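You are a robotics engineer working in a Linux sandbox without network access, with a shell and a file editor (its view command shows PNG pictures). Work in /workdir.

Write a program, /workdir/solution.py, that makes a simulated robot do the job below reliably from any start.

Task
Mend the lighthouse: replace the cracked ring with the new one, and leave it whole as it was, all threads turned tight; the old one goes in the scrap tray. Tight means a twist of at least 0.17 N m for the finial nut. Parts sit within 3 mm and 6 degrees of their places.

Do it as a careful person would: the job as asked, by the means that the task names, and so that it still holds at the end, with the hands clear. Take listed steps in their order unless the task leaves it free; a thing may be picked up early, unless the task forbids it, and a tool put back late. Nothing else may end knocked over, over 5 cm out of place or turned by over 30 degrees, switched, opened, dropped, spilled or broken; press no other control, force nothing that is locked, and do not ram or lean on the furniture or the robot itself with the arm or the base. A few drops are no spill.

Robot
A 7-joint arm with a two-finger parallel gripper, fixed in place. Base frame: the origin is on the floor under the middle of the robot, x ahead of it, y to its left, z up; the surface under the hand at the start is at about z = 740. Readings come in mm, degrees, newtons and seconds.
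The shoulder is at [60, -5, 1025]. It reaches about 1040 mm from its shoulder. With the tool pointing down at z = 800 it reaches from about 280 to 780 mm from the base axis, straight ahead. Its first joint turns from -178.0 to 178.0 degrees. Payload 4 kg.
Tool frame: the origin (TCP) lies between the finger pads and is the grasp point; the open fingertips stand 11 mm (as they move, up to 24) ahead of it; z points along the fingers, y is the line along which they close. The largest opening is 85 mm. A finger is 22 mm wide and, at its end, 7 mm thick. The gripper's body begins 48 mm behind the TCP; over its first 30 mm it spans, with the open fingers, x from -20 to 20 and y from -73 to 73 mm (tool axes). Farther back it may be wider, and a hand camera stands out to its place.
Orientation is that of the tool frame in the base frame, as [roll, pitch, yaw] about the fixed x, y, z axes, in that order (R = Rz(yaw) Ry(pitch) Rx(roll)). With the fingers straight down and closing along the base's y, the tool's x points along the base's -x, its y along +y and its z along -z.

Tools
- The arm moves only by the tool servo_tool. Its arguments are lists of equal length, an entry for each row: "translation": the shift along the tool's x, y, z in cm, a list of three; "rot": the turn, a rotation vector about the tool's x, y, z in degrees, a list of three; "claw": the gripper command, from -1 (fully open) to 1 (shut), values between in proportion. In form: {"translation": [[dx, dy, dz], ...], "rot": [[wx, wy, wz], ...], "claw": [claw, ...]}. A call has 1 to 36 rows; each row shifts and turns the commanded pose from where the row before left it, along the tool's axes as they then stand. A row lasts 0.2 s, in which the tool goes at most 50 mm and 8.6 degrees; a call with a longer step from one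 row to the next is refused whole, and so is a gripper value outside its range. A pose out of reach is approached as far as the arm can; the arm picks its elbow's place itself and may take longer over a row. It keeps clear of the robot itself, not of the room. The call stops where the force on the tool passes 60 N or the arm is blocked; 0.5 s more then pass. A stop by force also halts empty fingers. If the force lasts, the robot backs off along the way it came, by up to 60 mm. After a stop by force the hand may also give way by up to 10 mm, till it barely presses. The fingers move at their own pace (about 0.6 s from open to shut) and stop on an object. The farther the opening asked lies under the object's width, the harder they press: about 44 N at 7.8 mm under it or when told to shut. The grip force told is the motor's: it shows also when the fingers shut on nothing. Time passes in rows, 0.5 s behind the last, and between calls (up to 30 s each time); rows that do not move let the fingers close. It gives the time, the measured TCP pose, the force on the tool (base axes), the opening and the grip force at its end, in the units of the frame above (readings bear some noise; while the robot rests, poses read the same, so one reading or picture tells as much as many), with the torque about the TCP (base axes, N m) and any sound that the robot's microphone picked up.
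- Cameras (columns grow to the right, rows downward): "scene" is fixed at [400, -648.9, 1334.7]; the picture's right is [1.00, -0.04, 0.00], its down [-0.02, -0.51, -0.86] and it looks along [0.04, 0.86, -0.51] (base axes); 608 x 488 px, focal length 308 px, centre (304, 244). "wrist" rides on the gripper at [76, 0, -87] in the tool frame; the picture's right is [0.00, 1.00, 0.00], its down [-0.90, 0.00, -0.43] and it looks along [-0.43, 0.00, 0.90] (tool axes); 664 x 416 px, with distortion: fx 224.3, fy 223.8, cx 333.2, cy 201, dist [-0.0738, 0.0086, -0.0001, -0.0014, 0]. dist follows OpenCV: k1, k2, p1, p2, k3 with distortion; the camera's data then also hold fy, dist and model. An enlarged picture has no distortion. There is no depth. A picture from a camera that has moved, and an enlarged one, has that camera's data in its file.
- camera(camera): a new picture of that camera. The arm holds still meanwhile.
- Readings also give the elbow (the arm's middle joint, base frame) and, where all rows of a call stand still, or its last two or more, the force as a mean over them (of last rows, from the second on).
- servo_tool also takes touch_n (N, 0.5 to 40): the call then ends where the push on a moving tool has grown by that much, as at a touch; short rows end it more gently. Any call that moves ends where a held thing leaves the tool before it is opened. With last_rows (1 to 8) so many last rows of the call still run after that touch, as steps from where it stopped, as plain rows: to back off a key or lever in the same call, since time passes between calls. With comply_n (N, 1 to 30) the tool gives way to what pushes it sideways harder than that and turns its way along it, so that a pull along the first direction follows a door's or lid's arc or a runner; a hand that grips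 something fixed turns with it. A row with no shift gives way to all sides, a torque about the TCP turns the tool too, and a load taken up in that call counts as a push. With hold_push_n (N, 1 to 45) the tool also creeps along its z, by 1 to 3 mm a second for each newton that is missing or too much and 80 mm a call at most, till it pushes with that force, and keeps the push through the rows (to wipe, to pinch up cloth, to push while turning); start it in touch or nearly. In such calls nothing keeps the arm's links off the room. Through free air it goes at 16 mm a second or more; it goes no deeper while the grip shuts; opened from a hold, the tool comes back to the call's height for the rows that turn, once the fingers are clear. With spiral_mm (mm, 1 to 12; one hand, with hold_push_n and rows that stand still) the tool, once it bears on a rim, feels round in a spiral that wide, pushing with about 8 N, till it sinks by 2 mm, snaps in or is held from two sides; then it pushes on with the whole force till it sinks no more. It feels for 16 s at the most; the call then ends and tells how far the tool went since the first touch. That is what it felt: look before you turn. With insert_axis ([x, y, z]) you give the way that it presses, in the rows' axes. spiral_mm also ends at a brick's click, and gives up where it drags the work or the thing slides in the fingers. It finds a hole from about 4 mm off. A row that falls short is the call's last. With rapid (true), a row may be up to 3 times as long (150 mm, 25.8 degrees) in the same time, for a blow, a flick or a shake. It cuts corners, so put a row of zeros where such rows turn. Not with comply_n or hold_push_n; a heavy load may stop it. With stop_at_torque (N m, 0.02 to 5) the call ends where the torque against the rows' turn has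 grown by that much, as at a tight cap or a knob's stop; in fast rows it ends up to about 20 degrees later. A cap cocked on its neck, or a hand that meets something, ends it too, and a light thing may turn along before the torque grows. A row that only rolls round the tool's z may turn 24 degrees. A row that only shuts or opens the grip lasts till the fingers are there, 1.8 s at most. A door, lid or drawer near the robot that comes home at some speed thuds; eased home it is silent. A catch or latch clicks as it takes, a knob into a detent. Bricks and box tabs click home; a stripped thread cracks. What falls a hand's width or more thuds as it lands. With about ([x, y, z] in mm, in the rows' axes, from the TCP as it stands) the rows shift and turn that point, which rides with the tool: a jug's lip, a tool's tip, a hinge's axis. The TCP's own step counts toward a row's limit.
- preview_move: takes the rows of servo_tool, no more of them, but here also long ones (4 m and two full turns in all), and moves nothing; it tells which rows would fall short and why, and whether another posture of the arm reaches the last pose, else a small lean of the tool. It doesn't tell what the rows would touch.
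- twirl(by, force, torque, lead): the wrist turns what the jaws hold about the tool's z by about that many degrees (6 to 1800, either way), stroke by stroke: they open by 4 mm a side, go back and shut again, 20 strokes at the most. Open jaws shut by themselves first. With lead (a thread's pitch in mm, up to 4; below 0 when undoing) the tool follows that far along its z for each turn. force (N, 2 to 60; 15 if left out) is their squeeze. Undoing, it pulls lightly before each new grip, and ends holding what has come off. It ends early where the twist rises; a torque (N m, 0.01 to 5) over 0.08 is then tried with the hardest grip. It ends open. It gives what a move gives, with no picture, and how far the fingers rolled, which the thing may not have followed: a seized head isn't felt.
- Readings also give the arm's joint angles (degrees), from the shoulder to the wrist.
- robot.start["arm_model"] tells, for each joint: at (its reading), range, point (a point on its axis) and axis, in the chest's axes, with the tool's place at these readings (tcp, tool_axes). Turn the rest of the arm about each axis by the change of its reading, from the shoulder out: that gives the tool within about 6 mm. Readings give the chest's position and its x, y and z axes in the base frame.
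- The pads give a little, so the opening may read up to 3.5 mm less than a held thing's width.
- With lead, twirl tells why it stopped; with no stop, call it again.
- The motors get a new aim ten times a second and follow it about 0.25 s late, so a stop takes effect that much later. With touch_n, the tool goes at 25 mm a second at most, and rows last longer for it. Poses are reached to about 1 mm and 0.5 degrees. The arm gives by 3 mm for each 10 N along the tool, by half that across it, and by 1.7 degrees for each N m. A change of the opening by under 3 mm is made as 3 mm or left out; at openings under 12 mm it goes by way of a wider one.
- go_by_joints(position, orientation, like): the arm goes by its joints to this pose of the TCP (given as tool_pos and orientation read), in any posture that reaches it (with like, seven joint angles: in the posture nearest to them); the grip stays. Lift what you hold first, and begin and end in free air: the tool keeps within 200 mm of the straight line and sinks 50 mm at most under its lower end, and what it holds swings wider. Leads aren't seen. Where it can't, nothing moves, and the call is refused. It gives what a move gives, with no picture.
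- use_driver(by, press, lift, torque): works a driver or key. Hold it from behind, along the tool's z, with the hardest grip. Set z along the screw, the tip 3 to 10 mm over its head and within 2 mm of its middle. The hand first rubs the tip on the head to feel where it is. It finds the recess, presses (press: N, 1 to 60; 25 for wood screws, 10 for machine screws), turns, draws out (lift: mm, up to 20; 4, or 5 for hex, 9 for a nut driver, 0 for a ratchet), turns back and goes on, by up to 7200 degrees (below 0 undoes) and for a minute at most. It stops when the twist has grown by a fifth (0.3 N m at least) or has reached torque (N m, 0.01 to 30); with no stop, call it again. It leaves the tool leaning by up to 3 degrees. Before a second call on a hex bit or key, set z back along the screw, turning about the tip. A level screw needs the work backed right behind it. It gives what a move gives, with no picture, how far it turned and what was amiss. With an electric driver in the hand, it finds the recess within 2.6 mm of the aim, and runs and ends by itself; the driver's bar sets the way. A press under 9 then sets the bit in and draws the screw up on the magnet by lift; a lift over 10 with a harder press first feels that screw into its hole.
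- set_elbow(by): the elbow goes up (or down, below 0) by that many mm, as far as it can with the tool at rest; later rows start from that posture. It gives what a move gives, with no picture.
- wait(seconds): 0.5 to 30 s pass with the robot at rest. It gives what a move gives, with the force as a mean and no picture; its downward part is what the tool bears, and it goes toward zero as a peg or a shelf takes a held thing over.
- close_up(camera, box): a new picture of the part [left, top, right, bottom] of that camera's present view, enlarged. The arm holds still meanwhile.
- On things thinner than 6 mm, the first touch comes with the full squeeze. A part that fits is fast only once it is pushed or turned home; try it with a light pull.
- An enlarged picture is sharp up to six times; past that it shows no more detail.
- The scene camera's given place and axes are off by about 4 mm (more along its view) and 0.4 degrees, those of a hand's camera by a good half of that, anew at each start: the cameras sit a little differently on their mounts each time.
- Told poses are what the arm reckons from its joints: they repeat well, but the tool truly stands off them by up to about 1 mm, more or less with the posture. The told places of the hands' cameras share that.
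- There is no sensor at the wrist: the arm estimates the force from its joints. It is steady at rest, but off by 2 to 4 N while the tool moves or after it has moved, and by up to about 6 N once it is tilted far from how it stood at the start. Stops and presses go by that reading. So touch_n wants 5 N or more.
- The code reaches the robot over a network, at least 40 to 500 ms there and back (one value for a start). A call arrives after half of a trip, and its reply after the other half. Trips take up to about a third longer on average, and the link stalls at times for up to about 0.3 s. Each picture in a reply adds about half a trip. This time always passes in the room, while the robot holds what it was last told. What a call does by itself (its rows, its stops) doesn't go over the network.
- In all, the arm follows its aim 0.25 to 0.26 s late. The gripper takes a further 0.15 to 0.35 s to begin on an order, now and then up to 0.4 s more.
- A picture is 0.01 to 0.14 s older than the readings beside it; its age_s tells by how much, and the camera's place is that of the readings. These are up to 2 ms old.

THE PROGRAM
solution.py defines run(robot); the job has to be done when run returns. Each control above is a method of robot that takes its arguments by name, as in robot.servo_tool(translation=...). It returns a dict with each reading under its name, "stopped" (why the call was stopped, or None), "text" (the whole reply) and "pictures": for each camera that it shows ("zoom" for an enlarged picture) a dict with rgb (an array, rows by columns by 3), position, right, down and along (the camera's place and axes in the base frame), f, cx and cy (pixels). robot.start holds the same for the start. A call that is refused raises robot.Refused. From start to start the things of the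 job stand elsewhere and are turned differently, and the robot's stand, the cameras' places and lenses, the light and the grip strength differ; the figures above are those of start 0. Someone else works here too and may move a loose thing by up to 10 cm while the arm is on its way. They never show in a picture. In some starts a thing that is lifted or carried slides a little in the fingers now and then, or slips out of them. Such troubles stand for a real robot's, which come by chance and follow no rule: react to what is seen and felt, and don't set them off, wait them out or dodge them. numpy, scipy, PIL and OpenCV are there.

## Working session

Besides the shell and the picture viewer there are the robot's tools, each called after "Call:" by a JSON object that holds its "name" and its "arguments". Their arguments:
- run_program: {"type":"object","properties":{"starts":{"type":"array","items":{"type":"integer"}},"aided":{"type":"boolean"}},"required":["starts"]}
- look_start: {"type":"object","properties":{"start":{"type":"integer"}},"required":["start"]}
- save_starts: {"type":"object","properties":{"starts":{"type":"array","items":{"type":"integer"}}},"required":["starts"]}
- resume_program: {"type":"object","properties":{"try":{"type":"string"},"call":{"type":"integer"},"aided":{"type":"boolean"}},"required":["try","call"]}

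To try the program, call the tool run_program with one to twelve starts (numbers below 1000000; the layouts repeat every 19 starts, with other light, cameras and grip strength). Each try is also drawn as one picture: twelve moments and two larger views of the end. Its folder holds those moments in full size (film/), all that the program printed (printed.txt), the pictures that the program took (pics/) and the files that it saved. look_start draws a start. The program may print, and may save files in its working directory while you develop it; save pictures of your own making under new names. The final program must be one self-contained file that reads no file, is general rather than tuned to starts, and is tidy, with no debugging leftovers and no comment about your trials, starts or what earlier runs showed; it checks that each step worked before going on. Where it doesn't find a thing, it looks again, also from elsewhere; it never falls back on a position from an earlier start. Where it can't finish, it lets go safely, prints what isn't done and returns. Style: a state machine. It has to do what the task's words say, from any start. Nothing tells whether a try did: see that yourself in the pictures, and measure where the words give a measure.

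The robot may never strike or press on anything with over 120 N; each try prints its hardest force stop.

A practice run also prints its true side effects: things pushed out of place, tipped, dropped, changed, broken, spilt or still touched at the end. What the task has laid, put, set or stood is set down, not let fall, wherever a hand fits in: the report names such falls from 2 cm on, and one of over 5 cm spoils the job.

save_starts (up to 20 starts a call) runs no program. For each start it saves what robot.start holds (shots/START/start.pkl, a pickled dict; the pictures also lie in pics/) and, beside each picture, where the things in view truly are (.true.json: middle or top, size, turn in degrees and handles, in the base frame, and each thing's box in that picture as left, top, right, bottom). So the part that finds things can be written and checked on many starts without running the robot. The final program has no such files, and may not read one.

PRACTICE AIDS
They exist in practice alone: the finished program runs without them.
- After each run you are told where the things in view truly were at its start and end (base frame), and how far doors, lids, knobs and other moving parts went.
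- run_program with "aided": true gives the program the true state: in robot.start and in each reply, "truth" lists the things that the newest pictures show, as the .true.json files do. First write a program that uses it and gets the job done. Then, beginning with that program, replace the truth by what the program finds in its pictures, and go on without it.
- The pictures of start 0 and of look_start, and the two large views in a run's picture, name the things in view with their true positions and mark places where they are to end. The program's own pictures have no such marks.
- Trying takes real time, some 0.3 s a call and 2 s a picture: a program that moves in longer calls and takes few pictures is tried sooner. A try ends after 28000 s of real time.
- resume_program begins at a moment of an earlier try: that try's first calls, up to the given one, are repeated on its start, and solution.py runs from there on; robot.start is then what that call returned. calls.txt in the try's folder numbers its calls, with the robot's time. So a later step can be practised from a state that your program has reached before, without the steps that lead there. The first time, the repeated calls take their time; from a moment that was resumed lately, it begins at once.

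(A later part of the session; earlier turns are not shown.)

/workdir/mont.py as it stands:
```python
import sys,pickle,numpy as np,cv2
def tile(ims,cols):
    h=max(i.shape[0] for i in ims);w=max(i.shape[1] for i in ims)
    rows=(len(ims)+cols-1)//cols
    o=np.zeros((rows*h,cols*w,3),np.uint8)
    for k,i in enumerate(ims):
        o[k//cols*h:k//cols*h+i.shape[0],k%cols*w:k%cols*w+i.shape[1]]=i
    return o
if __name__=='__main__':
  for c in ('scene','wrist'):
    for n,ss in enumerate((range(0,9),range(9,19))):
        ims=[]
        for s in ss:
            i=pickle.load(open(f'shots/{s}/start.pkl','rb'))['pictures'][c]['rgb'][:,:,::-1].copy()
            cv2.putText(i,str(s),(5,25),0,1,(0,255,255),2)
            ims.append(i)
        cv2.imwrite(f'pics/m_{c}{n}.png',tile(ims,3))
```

```bash
cd /workdir && cat src/h_job.py
```

```text
# ------------------------------------------------------------------------------- the job

State = Enum("State", "SURVEY CALIBRATE FIND_TRAY DECIDE UNSCREW LIFT_OFF SET_ASIDE FIND PICK_UP "
                      "SCRAP THREAD START_NUT TIGHTEN INSPECT GIVE_UP DONE")
TRIES = 5           # of one step with one part
BORNE_OUT = 0.5     # the share of a shape's edges that a picture has to show


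class Mender(Mover):
    """The state machine: each state is a method that does one step and names the next."""

    def __init__(self, robot):
        super().__init__(robot)
        self.goal = list(self.parts[1:])
        self.crown = None           # the roof's foot, as first seen
        self.rod_heading = None     # of the hand, for all work on the rod
        self.release = None         # the tilt at which to set the held part down
        self.glass_aboard = False   # the glass stands in the gallery while that is off the rod
        self.scrapped = False
        self.tight = False
        self.inspected = False
        self.shunned = []           # spots where setting down did not work
        self.troubles = Counter()
        self.state = State.SURVEY

    def run(self):
        for _ in range(200):
            if self.state is State.DONE:
                break
            try:
                self.state = getattr(self, self.state.name.lower())()
            except Trouble as trouble:
                self.state = self.after(trouble)
        else:
            self.give_up()

    @property
    def attempt(self):
        return self.troubles[self.state, self.part]

    def after(self, trouble):
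        """The state to go on with when a step has not worked."""
        print(f"{self.state.name.lower()}, {self.part.name if self.part else 'tower'}: {trouble}")
        self.troubles[self.state, self.part] += 1
        if isinstance(trouble, Slipped):
            self.part.pose = upright(at_height(self.arm.tcp, self.site.height))
            self.hold = None
            self.leave_stack(self.part)
            if self.part is self.gallery and self.glass_aboard:
                self.glass_aboard, self.glass.pose = False, self.part.pose
        if self.attempt >= TRIES:
            return State.GIVE_UP
        if isinstance(trouble, Slipped) or (self.state is State.PICK_UP and not self.hold):
            return State.FIND
        if self.state is State.CALIBRATE:
            return State.SURVEY
        return self.state

    def leave_stack(self, part):
        if part in self.stack:
            self.glass_aboard |= part is self.gallery and self.glass in self.stack
            del self.stack[self.stack.index(part):]

    # ---- getting to know the bench

    def survey(self):
        """Find the tower by its stripes, and make sure of it from above."""
        arm, self.site = self.arm, None
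        views = [arm.room_view, arm.first_view]
        if self.troubles:
            way = arm.chain.outward(arm.first_view.hand[0]) + (0, 35, -35, 70, -70)[self.troubles.total() % 5]
            arm.swing(at_height(arm.chain.shoulder + 380 * level(way), BENCH_HEIGHT + 400), hand_axes(way, 30))
            views = [arm.look()]
        for guess in tower_guesses(views, arm.chain.shoulder, BENCH_HEIGHT):
            crown = upright(guess + self.roof.seat * UP)
            arm.swing(*self.viewpoint(crown.foot))
            view = arm.look_closely(CROWN.middle(crown), 150)
            crown, support = fit_pose(CROWN, best_shift(CROWN, crown, view, 50, 2), [view], lean=0.5)
            if support > BORNE_OUT and CROWN.colour_match(crown, view) > 0.3:
                self.crown = at_height(crown.foot, guess[2] + self.roof.seat)
                return State.CALIBRATE
        raise Trouble("it is not in view")

    def calibrate(self):
        """Measure the tower's top from all round, which also tells how the camera sits."""
        arm, top = self.arm, self.crown + 25 * UP
        self.site = Site(self.crown - self.roof.seat * UP)
        outward = arm.chain.outward(top)
        self.rod_heading, = self.cheapest(
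            [(sum(self.strain(top + rise * UP, hand_axes(heading, ROD_TILT)) for rise in (-90, 60))
              + 0.1 * abs(heading - outward), heading) for heading in self.headings(top)], "reach the tower")
        close, wide = [arm.look_closely(top, 90)], [arm.first_view, arm.look()]
        self.travel(top + 75 * UP, hand_axes(self.rod_heading, ROD_TILT))
        close.append(arm.look_closely(top, 80))
        arm.move(top + 80 * UP, hand_axes(outward))
        for heading in outward + np.array([-120, 120, 0]):
            arm.swing(top + 80 * UP, hand_axes(heading))
            close.append(arm.look_closely(top, 80))
            wide.append(arm.look())
        crown, mount, support = calibrate(close, self.crown)
        if support < 0.6:
            raise Trouble("the views of its top do not agree")
        self.crown, arm.mount = crown, mount
        self.site = Site(crown - self.roof.seat * UP)
        for view in wide:
            self.site.note(view.correct(mount))
        return State.FIND_TRAY

    def find_tray(self):
        self.locate_tray()
        return State.DECIDE

    def locate_tray(self):
        """Look for the tray where it was, then round the tower, until it is seen from close by."""
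        site = self.site
        places = [site.foot if site.tray is None else site.tray]
        places += list(site.foot + 200 * level(self.arm.chain.outward(site.foot) + np.array([90, -90, 180])))
        for _ in range(8):
            if not places:
                break
            place = places.pop(0)
            self.overlook(place)
            middle, way, merit = tray_in(self.look_around(), place, 330)
            if merit > 0.33 and level_distance(middle, place) > 40:
                places.insert(0, middle)
            elif merit > 0.33:
                site.tray, site.tray_bearing, _ = tray_in(self.arm.look_closely(middle, 200), middle, 15)
                return
        raise Trouble("the scrap tray is not in view")

    def decide(self):
        """Choose the part to work on from what is on the rod."""
        if self.new.pose is None:
            self.part = self.new
            return State.FIND
        if self.stack != self.goal[:len(self.stack)]:
            self.part = self.gallery if self.stack[-1] is self.glass else self.stack[-1]
            return State.UNSCREW if self.part is self.nut else State.LIFT_OFF
        if not self.scrapped or self.stack != self.goal:
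            self.part = self.goal[len(self.stack)] if self.scrapped else self.old
            return State.PICK_UP
        self.part = self.nut
        return State.INSPECT if self.tight else State.TIGHTEN

    # ---- seeing parts

    def see(self, shape, pose, shift, lean=0.01, slide=0):
        """Measure a shape near the pose from where the hand is; None if it is not there."""
        view = self.arm.look_closely(shape.middle(pose), 2 * shape.radius + 2 * slide + 24)
        if slide:
            pose = best_shift(shape, pose, view, slide, 1.5)
        pose, support = fit_pose(shape, pose, [view], shift, lean)
        return pose if support > BORNE_OUT and shape.colour_match(pose, view) > 0.3 else None

    def see_loose(self, part):
        flat = min(part.pose.lean, 180 - part.pose.lean) < 0.1
        return self.see(part.shape, part.pose, (4, 4, 0.01 if flat else 0.5), 0.01 if flat else 2, slide=12)

    def rod_pose(self, part):
        """The hand's pose for holding the part on its seat, and the part's pose in it."""
        axes = hand_axes(self.rod_heading, part.tilt)
        hold = hold_for(part, part.tilt, [part.tilt])[0]
        return self.site.seat(part).foot - axes @ hold.foot, axes, hold

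    def see_seated(self, part):
        """The part's pose if it is on the rod, on or just over its seat."""
        seat = self.site.seat(part)
        if part is self.nut:
            tries = (self.see(NUT, upright(seat.foot + rise * UP), (0.3, 0.3, 3)) for rise in (1, 6))
            return next((pose for pose in tries if pose), None)
        pose = self.see(part.shape.threaded(), seat, (2, 2, 3), 1, slide=3)
        return pose if pose and np.linalg.norm(pose.foot - seat.foot) < 4 else None

    def check_seat(self, part):
        """Look from over the rod, and enter the part in the stack if it is there."""
        tcp, axes, _ = self.rod_pose(part)
        self.travel(at_height(tcp, max(tcp[2] + 45, self.site.rod_tip[2] + 30)), axes)
        pose = self.see_seated(part)
        if pose:
            part.pose = pose
            self.stack.append(part)
            if part is self.gallery:
                self.glass_aboard = False
                if self.see_seated(self.glass):
                    self.stack.append(self.glass)
                elif self.glass.pose is None:
                    self.glass.pose = upright(self.site.foot)
        return pose is not None

    def find(self):
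        """Look for the part on the rod, round where it was last seen, and then farther off."""
        site, part = self.site, self.part
        self.arm.open_to(part.width + SPARE_OPENING)
        last = at_height(part.pose.foot if part.pose else site.foot, site.height)
        if part.pose and level_distance(last, site.foot) < 50 and self.check_seat(part):
            return State.DECIDE
        ways = self.arm.chain.outward(site.foot) + 25 * self.attempt + np.array([180, -90, 90, 0])
        places = [last, *sorted(site.foot + 180 * level(ways), key=lambda place: level_distance(place, last)),
                  *(site.foot + 380 * level(ways[:3]))]
        guesses, refuted = [], []
        for count, place in enumerate(places):
            try:
                self.overlook(place)
            except Trouble:
                continue
            guesses += self.guesses_near(place, last)
            for guess, merit in sorted(guesses, key=lambda entry: -entry[1])[:2 + count]:
                if merit < 0.4 - 0.05 * count or any(level_distance(guess, other) < 25 for other in refuted):
                    continue
                pose = self.examine(guess)
                if pose:
                    part.pose = pose
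                    return State.DECIDE
                refuted.append(guess)
        raise Trouble("it is not in view")

    def guesses_near(self, place, last):
        site, part, view = self.site, self.part, self.look_around()
        cells = grid(place, 360, 4).reshape(-1, 3)
        free = (level_distance(cells, site.foot) > 38) & (level_distance(cells, self.arm.chain.shoulder) < 800)
        for other in self.loose():
            if other.shape is part.shape or other.shape is GALLERY and part is self.nut:
                free &= level_distance(cells, other.pose.foot) > 30
        return [(guess, merit * np.exp(-level_distance(guess, last) / 1500))
                for guess, merit in part_guesses(part.shape, view, cells[free])]

    def examine(self, place):
        """The part's pose from two views of the place, or None if it is not there."""
        shape, views, heading = self.part.shape, [], None
        for _ in range(2):
            try:
                self.overlook(place, tilts=(30, 39), unlike=heading)
            except Trouble:
                return None
            heading = heading_of(self.arm.axes)
            views.append(self.arm.look_closely(place + 20 * UP, 140))
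        pose, support = any_pose(shape, place, views)
        if support < BORNE_OUT or np.mean([shape.colour_match(pose, view) for view in views]) < 0.4:
            return None
        if shape is GLASS and pose.lean > 90:
            pose = Pose(pose.point(shape.height), -pose.axis)
        if min(pose.lean, 180 - pose.lean) < 6:
            axis = UP * np.sign(pose.axis[2])
            middle = shape.middle(pose)
            flat = shape.resting(at_height(middle, self.site.height), axis)
            if np.linalg.norm(shape.middle(flat) - middle) > 2.5:
                flat = Pose(middle - axis * shape.height / 2, axis)
            pose = fit_pose(shape, flat, views, (2, 2, 0.01), 0.01, 1.0)[0]
        return pose

    # ---- taking the tower apart

    def close_on(self, tcp, hold, pose):
        """Come down round the part with open fingers, and grip it."""
        arm, part = self.arm, self.part
        if arm.feel_down(tcp[2], tcp[2], touch=8) and arm.tcp[2] > tcp[2] + 2.5:
            arm.shift(40 * UP)
            raise Trouble("the fingers met something on their way down")
        arm.settle(np.zeros(3), at_height(tcp, max(tcp[2], arm.tcp[2] - 0.5)), within=0.5)
        in_tool = Pose((pose.foot - arm.tcp) @ arm.axes * [1, 0, 1], hold.axis)
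        if not arm.grip(part.width, part.squeeze):
            arm.open_to(part.width + SPARE_OPENING)
            arm.shift(40 * UP)
            raise Trouble("the fingers did not close on it")
        self.hold = in_tool

    def reach_nut(self):
        """Bring the open fingers round the nut, in line with the rod; gives the nut's height."""
        arm = self.arm
        tcp, axes, hold = self.rod_pose(self.nut)
        arm.open_to(self.nut.width + SPARE_OPENING)
        if level_distance(arm.tcp, tcp) > 3 or arm.tcp[2] > tcp[2] + 15:
            self.travel(tcp + 40 * UP, axes)
            arm.feel_down(tcp[2] + 6, tcp[2] + 6, touch=8)
        arm.move(at_height(tcp, arm.aim[0][2]), hand_axes(heading_of(arm.axes)), speed=15)
        pose = self.see_seated(self.nut)
        if pose is None:
            raise Slipped("it is not on the rod")
        rise = pose.foot[2] - self.site.seat(self.nut).foot[2]
        arm.settle(np.zeros(3), tcp + max(rise, 0) * UP)
        return rise

    def unscrew(self):
        arm = self.arm
        for _ in range(7):
            self.reach_nut()
            arm.twirl(by=-1800, force=40, lead=-THREAD_PITCH)
            if arm.width < self.nut.width + 3 and arm.grip(self.nut.width, self.nut.squeeze):
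                self.hold, self.release = self.rod_pose(self.nut)[2], 0.0
                return self.draw_off()
        raise Trouble("it does not come off its thread")

    def lift_off(self):
        arm, part = self.arm, self.part
        tcp, axes, hold = self.rod_pose(part)
        arm.open_to(part.width + SPARE_OPENING)
        self.travel(tcp + 45 * UP, axes)
        pose = self.see_seated(part)
        if pose is None:
            raise Trouble("it is not on its seat")
        pose = upright(at_height(pose.foot, self.site.seat(part).foot[2]))
        tcp = pose.foot - axes @ hold.foot
        arm.move(tcp + 14 * UP, speed=60)
        self.close_on(tcp, hold, pose)
        self.release = part.tilt
        return self.draw_off()

    def draw_off(self):
        """Lift the held part straight off the rod; let go of it again if it sticks."""
        arm = self.arm
        clear = arm.aim[0] + (self.site.rod_tip[2] + 18 - self.held_pose().foot[2]) * UP
        if all(arm.move(clear, speed=25, touch=12) for _ in range(3)):
            self.let_go(self.part.width + SPARE_OPENING)
            raise Trouble("it sticks on the rod")
        self.leave_stack(self.part)
        return State.SCRAP if self.part is self.old else State.SET_ASIDE

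    def let_go(self, opening):
        self.part.pose, self.hold = self.held_pose(), None
        self.arm.open_to(opening)
        self.arm.shift(45 * UP, speed=60)

    def set_down(self, place, opening):
        """Lower the held part until it is borne at the place, let go, and see that it stands there."""
        arm, part = self.arm, self.part
        tcp, axes = self.plan_release(place, self.release, opening)
        self.travel(tcp + 50 * UP, axes)
        arm.move(tcp + 30 * UP, speed=60)
        borne = arm.feel_down(tcp[2], tcp[2] - 8)
        if not borne or arm.tcp[2] > tcp[2] + 10:
            arm.shift(45 * UP, speed=60)
            raise Trouble("something is in the way" if borne else "nothing bears it")
        self.let_go(opening)
        standing = part.pose.lean < 60
        part.pose = part.shape.resting(at_height(part.shape.middle(part.pose), place[2]),
                                       UP if standing else part.pose.axis)
        pose = self.see_loose(part)
        part.pose = pose or part.pose
        return pose is not None

    def set_aside(self):
        if self.attempt:
            self.look_around()
        spot = self.free_spot(self.shunned)
        self.shunned.append(spot)
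        seen = self.set_down(spot, self.part.width + SPARE_OPENING)
        self.shunned.pop()
        self.look_around()
        return State.DECIDE if seen else State.FIND

    def scrap(self):
        self.locate_tray()
        seen = self.set_down(self.site.tray + TRAY_FLOOR * UP, self.part.width + 7)
        self.locate_tray()
        self.scrapped = seen and self.site.tray_holds(RING.middle(self.old.pose), 20)
        return State.DECIDE if seen else State.FIND

    # ---- building it up again

    def pick_up(self):
        """Take a loose part; if it cannot be taken as the rod needs it, it is set down anew."""
        arm, part = self.arm, self.part
        if part is self.old and self.site.tray_holds(RING.middle(part.pose), 20) and self.attempt == 0:
            self.scrapped = True
            return State.DECIDE
        tcp, axes, hold, self.release = self.plan_grip(part)
        arm.open_to(part.width + SPARE_OPENING)
        self.travel(tcp + 50 * UP, axes)
        pose = self.see_loose(part)
        if pose is None:
            raise Trouble("it is no longer where it was")
        part.pose, tcp = pose, pose.foot - axes @ hold.foot
        arm.move(at_height(tcp, arm.aim[0][2]))
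        self.close_on(tcp, hold, pose)
        arm.shift(40 * UP, speed=60)
        if part is self.old:
            return State.SCRAP
        if angle_between(hold.axis, up_in_tool(part.tilt)) > 2:
            return State.SET_ASIDE
        return State.START_NUT if part is self.nut else State.THREAD

    def aim_at_rod(self):
        """Hold the part just short of the rod, and measure both in one picture; gives the rod's tip."""
        arm, part, tip = self.arm, self.part, self.site.rod_tip
        axes = hand_axes(self.rod_heading, part.tilt)
        short = level(self.rod_heading) * (part.shape.radius + 22)
        self.travel(tip + 18 * UP - short - axes @ self.hold.foot, axes)
        shift = (0.7, 0.7, 4) if part is self.nut else (3, 3, 4)
        held = self.see(part.shape, self.held_pose(), shift, 2, slide=0 if part is self.nut else 3)
        if held is None:
            raise Trouble("it does not show in the fingers")
        self.hold = held.moved(arm.axes.T, -arm.tcp @ arm.axes)
        rod = upright(tip - ROD_TIP.height * UP)
        view = arm.look_closely(tip, 30)
        rod, support = fit_pose(ROD_TIP, best_shift(ROD_TIP, rod, view, 2, 0.25), [view], (1, 1, 0.01), 0.01, 0.6)
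        return at_height(rod.foot, tip[2]) if support > BORNE_OUT else tip

    def stand_over(self, point):
        """Hold the part upright with its foot at the point."""
        arm = self.arm
        axes = turn_between(arm.aim[1] @ self.hold.axis, UP) @ arm.aim[1]
        tcp = point - axes @ self.hold.foot
        if level_distance(tcp, arm.tcp) > 8:
            arm.move(at_height(tcp, max(tcp[2], arm.aim[0][2])), axes, speed=60)
        arm.move(tcp, axes, speed=40)
        arm.settle(self.hold.foot, point)

    def lower_foot(self, expected, lowest):
        """Lower the held part by feel; gives the height of its foot where it is borne, or None."""
        above = self.arm.tcp[2] - self.held_pose().foot[2]
        borne = self.arm.feel_down(expected + above, lowest + above)
        return self.held_pose().foot[2] if borne else None

    def thread(self):
        """Put the held part over the rod and down on its seat."""
        arm, part = self.arm, self.part
        tip, seat = self.aim_at_rod(), self.site.seat(part).foot[2]
        for offset in PROBES:
            self.stand_over(tip + offset + 9 * UP)
            if self.lower_foot(tip[2], tip[2] - 9) is None:
                break
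        else:
            arm.shift(18 * UP, speed=40)
            raise Trouble("its hole does not find the rod")
        height = self.lower_foot(seat, seat - 6)
        if height is None or height > seat + 9:
            self.stand_over(tip + 18 * UP)
            raise Trouble("it does not go down to its seat")
        self.let_go(part.width + SPARE_OPENING)
        if not self.check_seat(part):
            raise Slipped("it does not show on its seat")
        return State.DECIDE

    def start_nut(self):
        """Drop the nut's hole over the rod's tip, and give it the first half turn."""
        arm, tip = self.arm, self.aim_at_rod()
        self.stand_over(tip + 4.5 * arm.axes[:, 1] + 8 * UP)
        on_top = self.lower_foot(tip[2], tip[2] - 6)
        if on_top is None:
            arm.shift(25 * UP, speed=40)
            raise Trouble("it does not meet the rod")
        for offset in PROBES:
            arm.shift(4 * UP, speed=40)
            self.stand_over(at_height(tip + offset, on_top + 4))
            height = self.lower_foot(on_top - THREAD_LEAD_IN, on_top - THREAD_LEAD_IN - 4)
            if height is not None and height < on_top - THREAD_LEAD_IN / 2:
                break
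        else:
            arm.shift(25 * UP, speed=40)
            raise Trouble("its hole does not find the rod")
        foot = self.held_pose().foot
        for _ in range(3):
            axes = turn(-40 * UP) @ arm.aim[1]
            foot = foot - (0.2 + THREAD_PITCH * 40 / 360) * UP
            arm.move(foot - axes @ self.hold.foot, axes)
        self.hold = None
        self.stack.append(self.nut)
        return State.TIGHTEN

    def tighten(self):
        """Run the nut down until it stops twice over, then lean on it with the hardest grip."""
        arm, stops = self.arm, 0
        for _ in range(8):
            rise = self.reach_nut()
            if stops >= 2 and rise < 1.5:
                break
            rolled, why = arm.twirl(by=1800, force=40, lead=THREAD_PITCH, torque=0.3)
            stops = (stops + 1 if abs(rolled) < 60 else 1) if "twist" in why else 0
        else:
            raise Trouble("it does not come down tight")
        if not arm.grip(self.nut.width, self.nut.width):
            raise Trouble("the fingers did not close on it")
        arm.move(arm.aim[0], turn(-15 * UP) @ arm.aim[1])
        self.tight = True
        arm.open_to(self.nut.width + SPARE_OPENING)
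        arm.shift(45 * UP, speed=60)
        return State.DECIDE

    # ---- ending

    def inspect(self):
        """See that the tower is as high as it was, and that the cracked ring is in the tray."""
        self.overlook(self.crown, tilts=(39,))
        crown = self.see(CROWN, upright(self.crown), (0.7, 0.7, 3))
        if crown is None or abs(crown.foot[2] - self.crown[2]) > 2.5:
            raise Trouble("the tower's top is not where it was")
        self.part = self.old
        self.locate_tray()
        pose = self.see(RING, self.old.pose, (4, 4, 1), 3, slide=24)
        if pose is None or not self.site.tray_holds(RING.middle(pose), 15):
            self.scrapped = False
            return State.FIND
        print("The new ring is in, the nut is tight, and the cracked ring is in the scrap tray.")
        return State.DONE

    def give_up(self):
        """Put down what is held, draw the hand clear, and say what is left to do."""
        for step in (self.set_aside, self.put_down_here):
            try:
                if self.hold:
                    step()
            except Trouble as trouble:
                print(f"letting go of the {self.part.name}: {trouble}")
                self.hold = self.hold if self.arm.least_width else None
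        try:
            self.arm.open_to(max(self.arm.width, 45))
            self.arm.rise_to(BENCH_HEIGHT + 280, speed=60)
        except Trouble as trouble:
            print(f"drawing back: {trouble}")
        undone = [f"the {part.name} is not on the tower" for part in self.goal if part not in self.stack]
        undone += ["the cracked ring is not in the scrap tray"] * (not self.scrapped)
        undone += ["the nut is not known to be tight"] * (not self.tight)
        print("Not done: " + "; ".join(undone or ["the last look did not bear the work out"]) + ".")
        return State.DONE

    def put_down_here(self):
        self.arm.feel_down(BENCH_HEIGHT, BENCH_HEIGHT)
        self.let_go(self.part.width + SPARE_OPENING)


def run(robot):
    Mender(robot).run()
```

```bash
cd /workdir && cat src/z_dev.py dev.py build.sh t.py; ls runs runs/015_start9 | head -150
```

```text
# ===== development wrapper (not part of the final program) =====
import sys, pickle, time, traceback, os
np.set_printoptions(suppress=True, precision=2, linewidth=200)
_T = {}; _N = [0, 0]; _M = [None]
class _Spy:
    def __init__(s, robot, start):
        s._r = robot; s.start = start; s.Refused = robot.Refused
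    def __getattr__(s, k):
        f = getattr(s._r, k)
        def g(**a):
            r = f(**a); _N[0] += 1
            for t in r.get('truth', []): _T[t['name']] = dict(t, call=_N[0])
            if r.get('pictures') and _M[0]:
                pic = list(r['pictures'].values())[0]; arm = _M[0].arm
                pickle.dump((pic, {k: v for k, v in arm.reading.items() if k != 'pictures'}, arm.mount, dict(_T)), open('v%03d.pkl' % _N[0], 'wb'))
            x = [l for l in r['text'].split('\n') if l.startswith(('heard', 'stopped', 'fingers rolled')) or 'short' in l or 'reach' in l]
            if x: print('      [%d] %s t=%s tcp %s w %s F %s: %s' % (_N[0], k, r.get('time_s'), r.get('tool_pos'), r.get('width'), r.get('ft_force'), ' / '.join(l[:70] for l in x)))
            if k == 'go_by_joints': print('      [%d] joints' % _N[0], r['tool_pos'], r['joint angles'])
            return r
        return g
_NAME = {'new ring': 'ring'}
def _err(shape, pose, name):
    t = _T.get(_NAME.get(name, name))
    if not t or 'centre' not in t: return ''
    return 'err %s lean %.1f/%s%s' % ((shape.middle(pose) - t['centre']).round(1), pose.lean, t.get('tilt'), '' if t['call'] == _N[0] else ' (old)')
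_fit = fit_pose; _quiet = [0]
def fit_pose(shape, pose, views, *a, **k):
    p, s = _fit(shape, pose, views, *a, **k)
    if not _quiet[0]:
        m = _M[0]; name = next((q.name for q in ([m.part] if m.part else []) + list(m.parts) if q.shape.profile is shape.profile), 'rod' if shape is ROD_TIP else 'crown')
        print('   [%d] fit %s sup %.2f col %.2f foot %s moved %s %s' % (_N[0], name, s, shape.colour_match(p, views[0]), p.foot, p.foot - pose.foot, _err(shape, p, name)))
    return p, s
_any = any_pose
def any_pose(shape, place, views):
    _quiet[0] = 1; t = time.time(); p, s = _any(shape, place, views); _quiet[0] = 0
    print('   [%d] any_pose sup %.2f col %s foot %s axis %s %s %.1fs' % (_N[0], s, [round(shape.colour_match(p, v), 2) for v in views], p.foot, p.axis, _err(shape, p, _M[0].part.name), time.time() - t))
    return p, s
def _tap(name, show):
    f = globals()[name]
    def g(*a, **k):
        r = f(*a, **k); print('   [%d] %s' % (_N[0], name), show(r)); return r
    globals()[name] = g
_tap('part_guesses', lambda r: [(p[:2].round().tolist(), round(m, 2)) for p, m in r[:4]])
_tap('tray_in', lambda r: (r, _T.get('scrap tray', {}).get('top')))
_tap('calibrate', lambda r: (r, _T.get('lantern roof', {}).get('centre')))
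_cheap = Mover.cheapest
def _cheapest(options, what):
    r = _cheap(options, what)
    if what != 'look there': print('   plan %s cost %.0f' % (what, min(o[0] for o in options)), (r[0], 'heading %.0f tilt %.0f' % (heading_of(r[1]), np.degrees(np.arcsin(r[1][2, 0])))) if len(r) > 1 else r)
    return r
Mover.cheapest = staticmethod(_cheapest)
def _dump(m):
    def plain(o):
        if isinstance(o, Part): return ('part', m.parts.index(o))
        if isinstance(o, Pose): return ('pose', o.foot, o.axis)
        if isinstance(o, list): return [plain(x) for x in o]
        return o
    d = {k: plain(v) for k, v in m.__dict__.items() if k not in ('arm', 'site', 'parts', 'troubles', 'state')}
    return dict(d=d, state=m.state.name, poses=[plain(p.pose) for p in m.parts], site=m.site and m.site.__dict__, arm={k: getattr(m.arm, k) for k in ('mount', 'opening', 'least_width', 'aim')})
def _restore(m, s):
    def full(o):
        if isinstance(o, tuple) and o and isinstance(o[0], str): return m.parts[o[1]] if o[0] == 'part' else Pose(o[1], o[2])
        if isinstance(o, list): return [full(x) for x in o]
        return o
    for k, v in s['d'].items(): setattr(m, k, full(v))
    for p, q in zip(m.parts, s['poses']): p.pose = full(q)
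    m.site = Site(s['site']['foot']); m.site.__dict__.update(s['site']); m.arm.__dict__.update(s['arm']); m.state = State[s['state']]
def _wrap(name):
    f = getattr(Mender, name)
    def g(m):
        if m.state.name.lower() == name:
            if name != 'decide': print('== [%d] t=%s %s %s  stack %s' % (_N[0], m.arm.reading['time_s'], name, m.part and m.part.name, len(m.stack)))
            pickle.dump(_dump(m), open('s%03d_%s.pkl' % (_N[0], name), 'wb'))
            r = HOOK(m, name)
            if r: return r
        return f(m)
    setattr(Mender, name, g)
for _s in State:
    if _s is not State.DONE: _wrap(_s.name.lower())
RESUME = None
def HOOK(m, name): return None
def run(robot):
    out = sys.stdout; sys.stdout = open('log.txt', 'w', buffering=1)
    start = robot.start
    if 'arm_model' not in start:
        d, n = RESUME; start = pickle.load(open('/workdir/runs/%s/start.pkl' % d, 'rb')); _N[0] = n
    pickle.dump(dict(start), open('start.pkl', 'wb'))
    for t in start.get('truth', []): _T[t['name']] = dict(t, call=0)
    m = _M[0] = Mender(_Spy(robot, start))
    if _N[0]:
        import glob
        _restore(m, pickle.load(open(sorted(glob.glob('/workdir/runs/%s/s%03d_*.pkl' % (d, n)), key=os.path.getmtime)[0], 'rb'))); m.arm.reading = robot.start
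    try: m.run()
    except Exception: traceback.print_exc(file=sys.stdout)
    print('END t=%s calls %d' % (m.arm.reading['time_s'], _N[0]))
    sys.stdout = out
    print(''.join(l[:150] for l in open('log.txt') if not l.startswith(('  ', '==')))[-600:])
import glob,pickle,json,sys,os,time
for _f in sorted(glob.glob('/workdir/src/[a-y]_*.py')): exec(compile(open(_f).read(),_f,'exec'))
from mont import tile
np.set_printoptions(suppress=True,precision=2,linewidth=160)
def load(f,mount=None):
    import re
    n=int(re.search(r'start(\d+)',f).group(1)); pic,r=pickle.load(open(f,'rb'))[:2]
    sp=os.path.dirname(f)+'/start.pkl'; sp=sp if os.path.exists(sp) else f'/workdir/shots/{n}/start.pkl'
    st=pickle.load(open(sp,'rb')); v=View(pic,white_balance(st['pictures']['wrist'],at_height(st['tool_pos'],740)),r); v.raw=pic['rgb']; v.reading=r
    return v.correct(mount) if mount is not None else v
def draw(view,shape=None,pose=None,im=None,col=(0,255,255),text=None):
    im=np.clip(view.rgb,0,255).astype('u1')[:,:,::-1].copy() if im is None else im
    if shape is not None:
        p,t=shape.edges(pose,view); p=p[view.sees(p,0.6)]
        for u in view.project(p): cv2.circle(im,tuple(np.round(u*16).astype(int)),16,col,-1,cv2.LINE_AA,4)
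    if text: cv2.putText(im,text,(5,20),0,.6,(0,255,255),2)
    return im
STARTS=list(range(19))+list(range(100,140))
def start_of(n):
    s=pickle.load(open(f'/workdir/shots/{n}/start.pkl','rb')); T={}
    for c in('scene','wrist'):
        for t in json.load(open(f'/workdir/shots/{n}/pics/000_{c}.true.json'))['things']: T[t['name']]=t
    return s,T
#!/bin/bash
# build.sh final | dev [extra.py]
cd /workdir
if [ "$1" = final ]; then cat src/[a-y]_*.py > solution.py; else cat src/[a-z]_*.py $2 > solution.py; fi
python -c "import ast;ast.parse(open('solution.py').read())" && wc -l solution.py
import sys,cv2
from mont import tile
out=sys.argv[1];cols=int(sys.argv[2])
cv2.imwrite(out,tile([cv2.imread(f) for f in sys.argv[3:]],cols))
runs:
002_start0
003_start0
004_start0
005_start0
006_start0
007_start2
007_start5
007_start9
008_start0
009_start0
009_start1
009_start11
009_start13
009_start15
009_start17
009_start3
009_start4
009_start5
009_start7
009_start8
009_start9
010_start0
010_start1
010_start13
011_start0
012_start0
015_start0
015_start9

runs/015_start9:
calls.txt
film
film.png
log.txt
pics
printed.txt
s000_survey.pkl
s002_calibrate.pkl
s017_find_tray.pkl
s023_decide.pkl
s023_find.pkl
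s031_decide.pkl
s031_unscrew.pkl
s070_set_aside.pkl
s079_decide.pkl
s079_lift_off.pkl
s088_set_aside.pkl
s096_decide.pkl
s096_lift_off.pkl
s105_set_aside.pkl
s113_decide.pkl
s113_lift_off.pkl
s123_set_aside.pkl
s131_decide.pkl
s131_lift_off.pkl
s140_scrap.pkl
s155_decide.pkl
s155_pick_up.pkl
s169_thread.pkl
s188_decide.pkl
s188_pick_up.pkl
s193_find.pkl
s202_decide.pkl
s202_pick_up.pkl
s212_thread.pkl
s227_decide.pkl
s227_pick_up.pkl
s236_thread.pkl
s256_decide.pkl
s256_pick_up.pkl
s270_thread.pkl
s284_decide.pkl
s284_pick_up.pkl
s296_start_nut.pkl
s319_tighten.pkl
s369_tighten.pkl
s393_find.pkl
s397_decide.pkl
s397_tighten.pkl
s430_tighten.pkl
s447_tighten.pkl
s457_give_up.pkl
solution.py
start.pkl
v002.pkl
v003.pkl
v004.pkl
v007.pkl
v010.pkl
v011.pkl
v013.pkl
v014.pkl
v016.pkl
v017.pkl
v020.pkl
v022.pkl
v023.pkl
v026.pkl
v029.pkl
v031.pkl
v038.pkl
v047.pkl
v055.pkl
v064.pkl
v065.pkl
v078.pkl
v079.pkl
v084.pkl
v095.pkl
v096.pkl
v101.pkl
v112.pkl
v113.pkl
v118.pkl
v130.pkl
v131.pkl
v136.pkl
v143.pkl
v144.pkl
v151.pkl
v154.pkl
v155.pkl
v159.pkl
v172.pkl
v173.pkl
v188.pkl
v193.pkl
v197.pkl
v200.pkl
v202.pkl
v207.pkl
v215.pkl
v216.pkl
v227.pkl
v231.pkl
v239.pkl
v240.pkl
v255.pkl
v256.pkl
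v260.pkl
v273.pkl
v274.pkl
v284.pkl
v288.pkl
v299.pkl
v300.pkl
v322.pkl
v323.pkl
v328.pkl
```

```bash
cd /workdir && cut -c1-210 runs/015_start9/log.txt | awk '/== \[155\]/{p=1} p' | grep -v joints
```

```text
== [155] t=517.8 pick_up new ring  stack 0
   plan take the new ring cost 31 (array([410.85,  73.58, 767.14]), 'heading 114 tilt 39')
   [159] fit new ring sup 0.68 col 1.00 foot [407.71  79.1  739.65] moved [ 0.75  0.07 -0.  ] err [-0.3  0.1 -0.3] lean 0.0/0
== [169] t=539.2 thread new ring  stack 0
   [172] fit new ring sup 0.93 col 1.00 foot [548.93 124.59 949.73] moved [-0.71  0.49 -6.11] err [ 0.1  1.  -1.3] lean 2.0/2
   [173] fit rod sup 0.90 col 1.00 foot [550.43 166.51 929.65] moved [-0.11 -0.05 -0.  ] 
      [183] servo_tool t=561.3 tcp [549.0, 155.8, 854.3] w 47.4 F [2.2, 0.0, 1.6]: stopped in row 36: the force on the tool changed by as much as was ask
   [188] fit new ring sup 1.00 col 0.96 foot [549.11 167.01 821.47] moved [-0.93  0.2  -0.18] err [ 0.2  1.  -0.5] lean 0.3/0
== [188] t=566.0 pick_up narrow band  stack 1
   plan take the narrow band cost 12 (array([370.02, 287.59, 767.85]), 'heading 134 tilt 39')
   [193] fit narrow band sup 0.42 col 1.00 foot [365.69 291.65 739.65] moved [-0.23 -0.14 -0.  ] err [-0.3  0.6 -0.3] lean 0.0/0
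pick_up, narrow band: it is no longer where it was
== [193] t=573.3 find narrow band  stack 1
   [197] part_guesses [([366.0, 292.0], 0.68), ([599.0, 404.0], 0.33), ([573.0, 333.0], 0.31), ([654.0, 400.0], 0.22)]
   [202] any_pose sup 0.52 col [0.98, 0.99] foot [365.96 291.39 735.09] axis [ 0. -0.  1.] err [ 0.   0.4 -4.9] lean 0.2/0 5.4s
   [202] fit narrow band sup 0.52 col 0.99 foot [366.04 291.38 735.09] moved [ 0.02 -0.   -0.  ] err [ 0.   0.4 -4.9] lean 0.0/0
== [202] t=592.0 pick_up narrow band  stack 1
   plan take the narrow band cost 9 (array([361.94, 295.59, 763.28]), 'heading -46 tilt 39')
   [207] fit narrow band sup 0.81 col 1.00 foot [365.44 291.   735.09] moved [-0.6  -0.38  0.  ] err [-0.6  0.  -4.9] lean 0.0/0
== [212] t=620.6 thread narrow band  stack 1
   [215] fit narrow band sup 0.70 col 1.00 foot [548.94 122.72 955.66] moved [ 0.28  0.32 -0.23] err [-0.2  0.8 -2.3] lean 0.7/0
   [216] fit rod sup 0.95 col 1.00 foot [550.12 166.95 929.65] moved [ 0.08 -0.11 -0.  ] 
      [221] servo_tool t=641.1 tcp [549.6, 160.2, 873.1] w 45.1 F [-0.3, -1.4, 1.3]: stopped in row 30: the force on the tool changed by as much as was ask
   [227] fit narrow band sup 0.82 col 1.00 foot [549.2  166.22 848.25] moved [ 0.66 -0.59  0.6 ] err [-0.8  0.2  0.3] lean 0.0/0
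== [227] t=653.7 pick_up lamp gallery  stack 2
   plan take the lamp gallery cost 0 (array([550.11, -36.74, 764.4 ]), 'heading 87 tilt 39')
   [231] fit lamp gallery sup 0.56 col 0.95 foot [550.38 -32.51 739.65] moved [ 0.02 -0.15 -0.  ] err [0.4 0.5 0.2] lean 0.0/0
== [236] t=668.6 thread lamp gallery  stack 2
   [239] fit lamp gallery sup 0.67 col 0.86 foot [549.48 113.7  954.58] moved [-0.13 -0.21 -1.59] err [ 0.5  0.7 -0.9] lean 0.1/1
   [240] fit rod sup 0.90 col 1.00 foot [550.47 166.63 929.65] moved [-0.07  0.07 -0.  ] 
      [250] servo_tool t=687.5 tcp [551.0, 163.7, 898.6] w 57.7 F [0.4, -2.1, 1.0]: stopped in row 21: the force on the tool changed by as much as was ask
   [255] fit lamp gallery sup 0.60 col 1.00 foot [550.62 166.84 872.16] moved [-0.91  0.03 -1.49] err [-0.3  0.8 -1.3] lean 0.4/0
   [256] fit lantern glass sup 0.84 col 1.00 foot [550.77 166.94 882.7 ] moved [-0.77  0.13 -0.95] err [-0.2  1.  -1.3] lean 0.2/0
== [256] t=692.0 pick_up lantern roof  stack 4
   plan take the lantern roof cost 7 (array([470.27, 329.31, 765.95]), 'heading 150 tilt 39')
   [260] fit lantern roof sup 0.78 col 0.99 foot [464.74 333.05 739.65] moved [-0.48  0.81 -0.  ] err [-0.3  1.  -0.3] lean 0.0/0
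== [270] t=711.9 thread lantern roof  stack 4
   [273] fit lantern roof sup 0.81 col 0.98 foot [550.21 120.53 955.78] moved [ 0.07 -0.43 -0.48] err [ 0.2  0.3 -2.2] lean 1.2/0
   [274] fit rod sup 0.91 col 1.00 foot [550.46 166.4  929.65] moved [-0.08 -0.16 -0.  ] 
      [280] servo_tool t=725.6 tcp [550.5, 162.0, 935.7] w 43.3 F [0.9, -1.9, 0.4]: stopped in row 9: the force on the tool changed by as much as was aske
   [284] fit lantern roof sup 1.00 col 0.99 foot [550.14 167.43 909.62] moved [ 0.11  0.62 -0.03] err [ 0.1  0.4 -0.4] lean 0.0/0
== [284] t=729.1 pick_up finial nut  stack 5
   plan take the finial nut cost 6 (array([395.22, 196.65, 766.55]), 'heading 81 tilt 0')
   [288] fit finial nut sup 0.93 col 0.51 foot [395.17 197.07 739.65] moved [-0.05  0.42  0.  ] err [ 0.2  0.1 -0.3] lean 0.0/0
== [296] t=746.4 start_nut finial nut  stack 5
   [299] fit finial nut sup 0.96 col 0.81 foot [550.12 130.87 955.15] moved [-0.23 -0.88 -2.3 ] err [ 0.1  0.7 -1.8] lean 0.7/0
   [300] fit rod sup 0.96 col 1.00 foot [550.   167.08 929.65] moved [-0.03  0.02 -0.  ] 
      [309] servo_tool t=761.6 tcp [554.3, 167.9, 966.4] w 24.8 F [-1.3, -1.4, 1.4]: stopped in row 5: the force on the tool changed by as much as was aske
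      [316] servo_tool t=768.3 tcp [549.9, 167.7, 964.1] w 24.8 F [0.4, 0.7, 0.5]: stopped in row 4: the force on the tool changed by as much as was aske
== [319] t=773.8 tighten finial nut  stack 6
   [322] fit finial nut sup 0.34 col 0.83 foot [550.16 167.05 930.16] moved [ 0.12  0.24 -0.5 ] err [ 0.2  1.1 -5.8] lean 0.0/0
   [323] fit finial nut sup 0.91 col 0.86 foot [550.22 167.18 934.5 ] moved [ 0.18  0.37 -1.15] err [ 0.2  1.2 -1.5] lean 0.0/0
      [325] twirl t=842.0 tcp [550.5, 167.0, 958.6] w 37.7 F [-0.3, -1.4, 1.0]: fingers rolled: 870.0
   [328] fit finial nut sup 0.93 col 0.85 foot [550.34 166.99 932.58] moved [0.31 0.18 1.92] err [ 0.3 -0.  -1.4] lean 0.0/0
      [335] twirl t=911.4 tcp [550.2, 167.3, 957.9] w 37.7 F [-0.5, -1.0, 0.1]: fingers rolled: 720.0
   [338] fit finial nut sup 0.94 col 0.85 foot [550.22 167.04 930.38] moved [ 0.18  0.23 -0.28] err [ 0.2  0.  -1.6] lean 0.0/0
      [345] twirl t=980.6 tcp [550.1, 167.3, 955.7] w 37.7 F [-0.7, -0.7, 1.9]: fingers rolled: 720.0
   [348] fit finial nut sup 0.93 col 0.85 foot [550.18 167.27 928.43] moved [ 0.14  0.46 -2.22] err [ 0.2  0.3 -1.6] lean 0.0/0
      [353] twirl t=1010.1 tcp [550.3, 167.7, 956.6] w 37.7 F [-0.3, -2.8, 0.2]: fingers rolled: 11.0 / stopped: the twist at the wrist rose to the torque asked for
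   [356] fit finial nut sup 0.79 col 0.84 foot [550.38 167.63 929.29] moved [ 0.34  0.82 -1.36] err [ 0.4  0.6 -0.7] lean 0.0/0
      [363] twirl t=1030.2 tcp [549.9, 167.8, 956.9] w 37.7 F [-1.8, -1.1, 0.0]: fingers rolled: 1.0 / stopped: the twist at the wrist rose to the torque asked for
   [366] fit finial nut sup 0.81 col 0.85 foot [550.28 167.45 929.21] moved [ 0.25  0.64 -1.44] err [ 0.3  0.4 -0.8] lean 0.0/0
tighten, finial nut: the fingers did not close on it
== [369] t=1035.8 tighten finial nut  stack 6
   [372] fit finial nut sup 0.77 col 0.84 foot [550.53 167.77 929.24] moved [ 0.5   0.96 -1.42] err [ 0.5  0.8 -0.8] lean 0.0/0
      [379] twirl t=1055.4 tcp [551.4, 167.0, 957.1] w 37.7 F [-0.5, -1.6, 2.4]: fingers rolled: 2.0 / stopped: the twist at the wrist rose to the torque asked for
   [382] fit finial nut sup 0.67 col 0.86 foot [550.57 167.75 929.57] moved [ 0.54  0.94 -1.08] err [ 0.6  0.7 -0.4] lean 0.0/0
      [389] twirl t=1075.3 tcp [550.3, 168.2, 957.2] w 37.7 F [1.3, -0.9, -0.6]: fingers rolled: 1.0 / stopped: the twist at the wrist rose to the torque asked for
   [392] fit finial nut sup 0.23 col 0.80 foot [550.16 167.02 929.87] moved [ 0.13  0.21 -0.78] err [ 0.2 -1.  -0.1] lean 0.0/0
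   [393] fit finial nut sup 0.15 col 0.55 foot [549.98 166.74 935.24] moved [-0.06 -0.08 -0.41] err [-0.  -1.3  5.2] lean 0.0/0
tighten, finial nut: it is not on the rod
== [393] t=1077.5 find finial nut  stack 5
   [397] fit finial nut sup 0.79 col 0.60 foot [549.81 167.39 927.09] moved [-0.22  0.58 -3.56] err [-0.2 -0.6 -2.9] lean 0.0/0
== [397] t=1084.2 tighten finial nut  stack 6
   [403] fit finial nut sup 0.79 col 0.76 foot [549.89 167.19 927.08] moved [-0.14  0.38 -3.57] err [-0.1 -0.8 -2.9] lean 0.0/0
      [410] twirl t=1108.6 tcp [549.6, 166.2, 956.6] w 37.7 F [-0.1, 0.9, 0.0]: fingers rolled: 1.0 / stopped: the twist at the wrist rose to the torque asked for
   [413] fit finial nut sup 0.71 col 0.73 foot [549.76 167.24 927.19] moved [-0.28  0.43 -3.47] err [-0.2 -0.8 -2.8] lean 0.0/0
      [420] twirl t=1128.5 tcp [549.7, 166.6, 956.1] w 37.7 F [-0.9, -0.6, -0.5]: fingers rolled: 1.0 / stopped: the twist at the wrist rose to the torque asked for
   [423] fit finial nut sup 0.78 col 0.75 foot [549.57 167.27 927.44] moved [-0.46  0.46 -3.22] err [-0.4 -0.7 -2.6] lean 0.0/0
tighten, finial nut: the fingers did not close on it
== [430] t=1137.1 tighten finial nut  stack 6
   [433] fit finial nut sup 0.71 col 0.75 foot [549.66 167.26 927.01] moved [-0.38  0.45 -3.65] err [-0.3 -0.7 -3. ] lean 0.0/0
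      [438] twirl t=1154.6 tcp [549.6, 167.5, 956.1] w 37.7 F [-0.3, 0.1, 0.3]: fingers rolled: 1.0 / stopped: the twist at the wrist rose to the torque asked for
   [441] fit finial nut sup 0.74 col 0.77 foot [549.66 167.35 927.07] moved [-0.38  0.54 -3.58] err [-0.3 -0.7 -2.9] lean 0.0/0
      [443] twirl t=1170.7 tcp [549.4, 167.6, 956.1] w 37.7 F [0.1, -1.3, 1.8]: fingers rolled: 1.0 / stopped: the twist at the wrist rose to the torque asked for
   [446] fit finial nut sup 0.75 col 0.78 foot [549.49 167.36 927.  ] moved [-0.55  0.55 -3.66] err [-0.5 -0.6 -3. ] lean 0.0/0
tighten, finial nut: the fingers did not close on it
== [447] t=1174.3 tighten finial nut  stack 6
   [450] fit finial nut sup 0.73 col 0.78 foot [549.4  167.43 927.25] moved [-0.64  0.62 -3.4 ] err [-0.6 -0.6 -2.8] lean 0.0/0
      [453] twirl t=1191.8 tcp [549.1, 167.0, 956.3] w 37.7 F [-0.2, -0.1, 1.0]: fingers rolled: 21.0 / stopped: the twist at the wrist rose to the torque asked for
   [456] fit finial nut sup 0.19 col 0.80 foot [550.09 166.8  928.95] moved [ 0.05 -0.01 -1.71] err [ 0.1 -1.2 -1.1] lean 0.0/0
   [457] fit finial nut sup 0.15 col 0.51 foot [549.95 166.9  935.51] moved [-0.08  0.09 -0.14] err [-0.  -1.1  5.5] lean 0.0/0
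tighten, finial nut: it is not on the rod
== [457] t=1193.9 give_up finial nut  stack 5
Not done: the finial nut is not on the tower; the nut is not known to be tight.
END t=1197.4 calls 459
```

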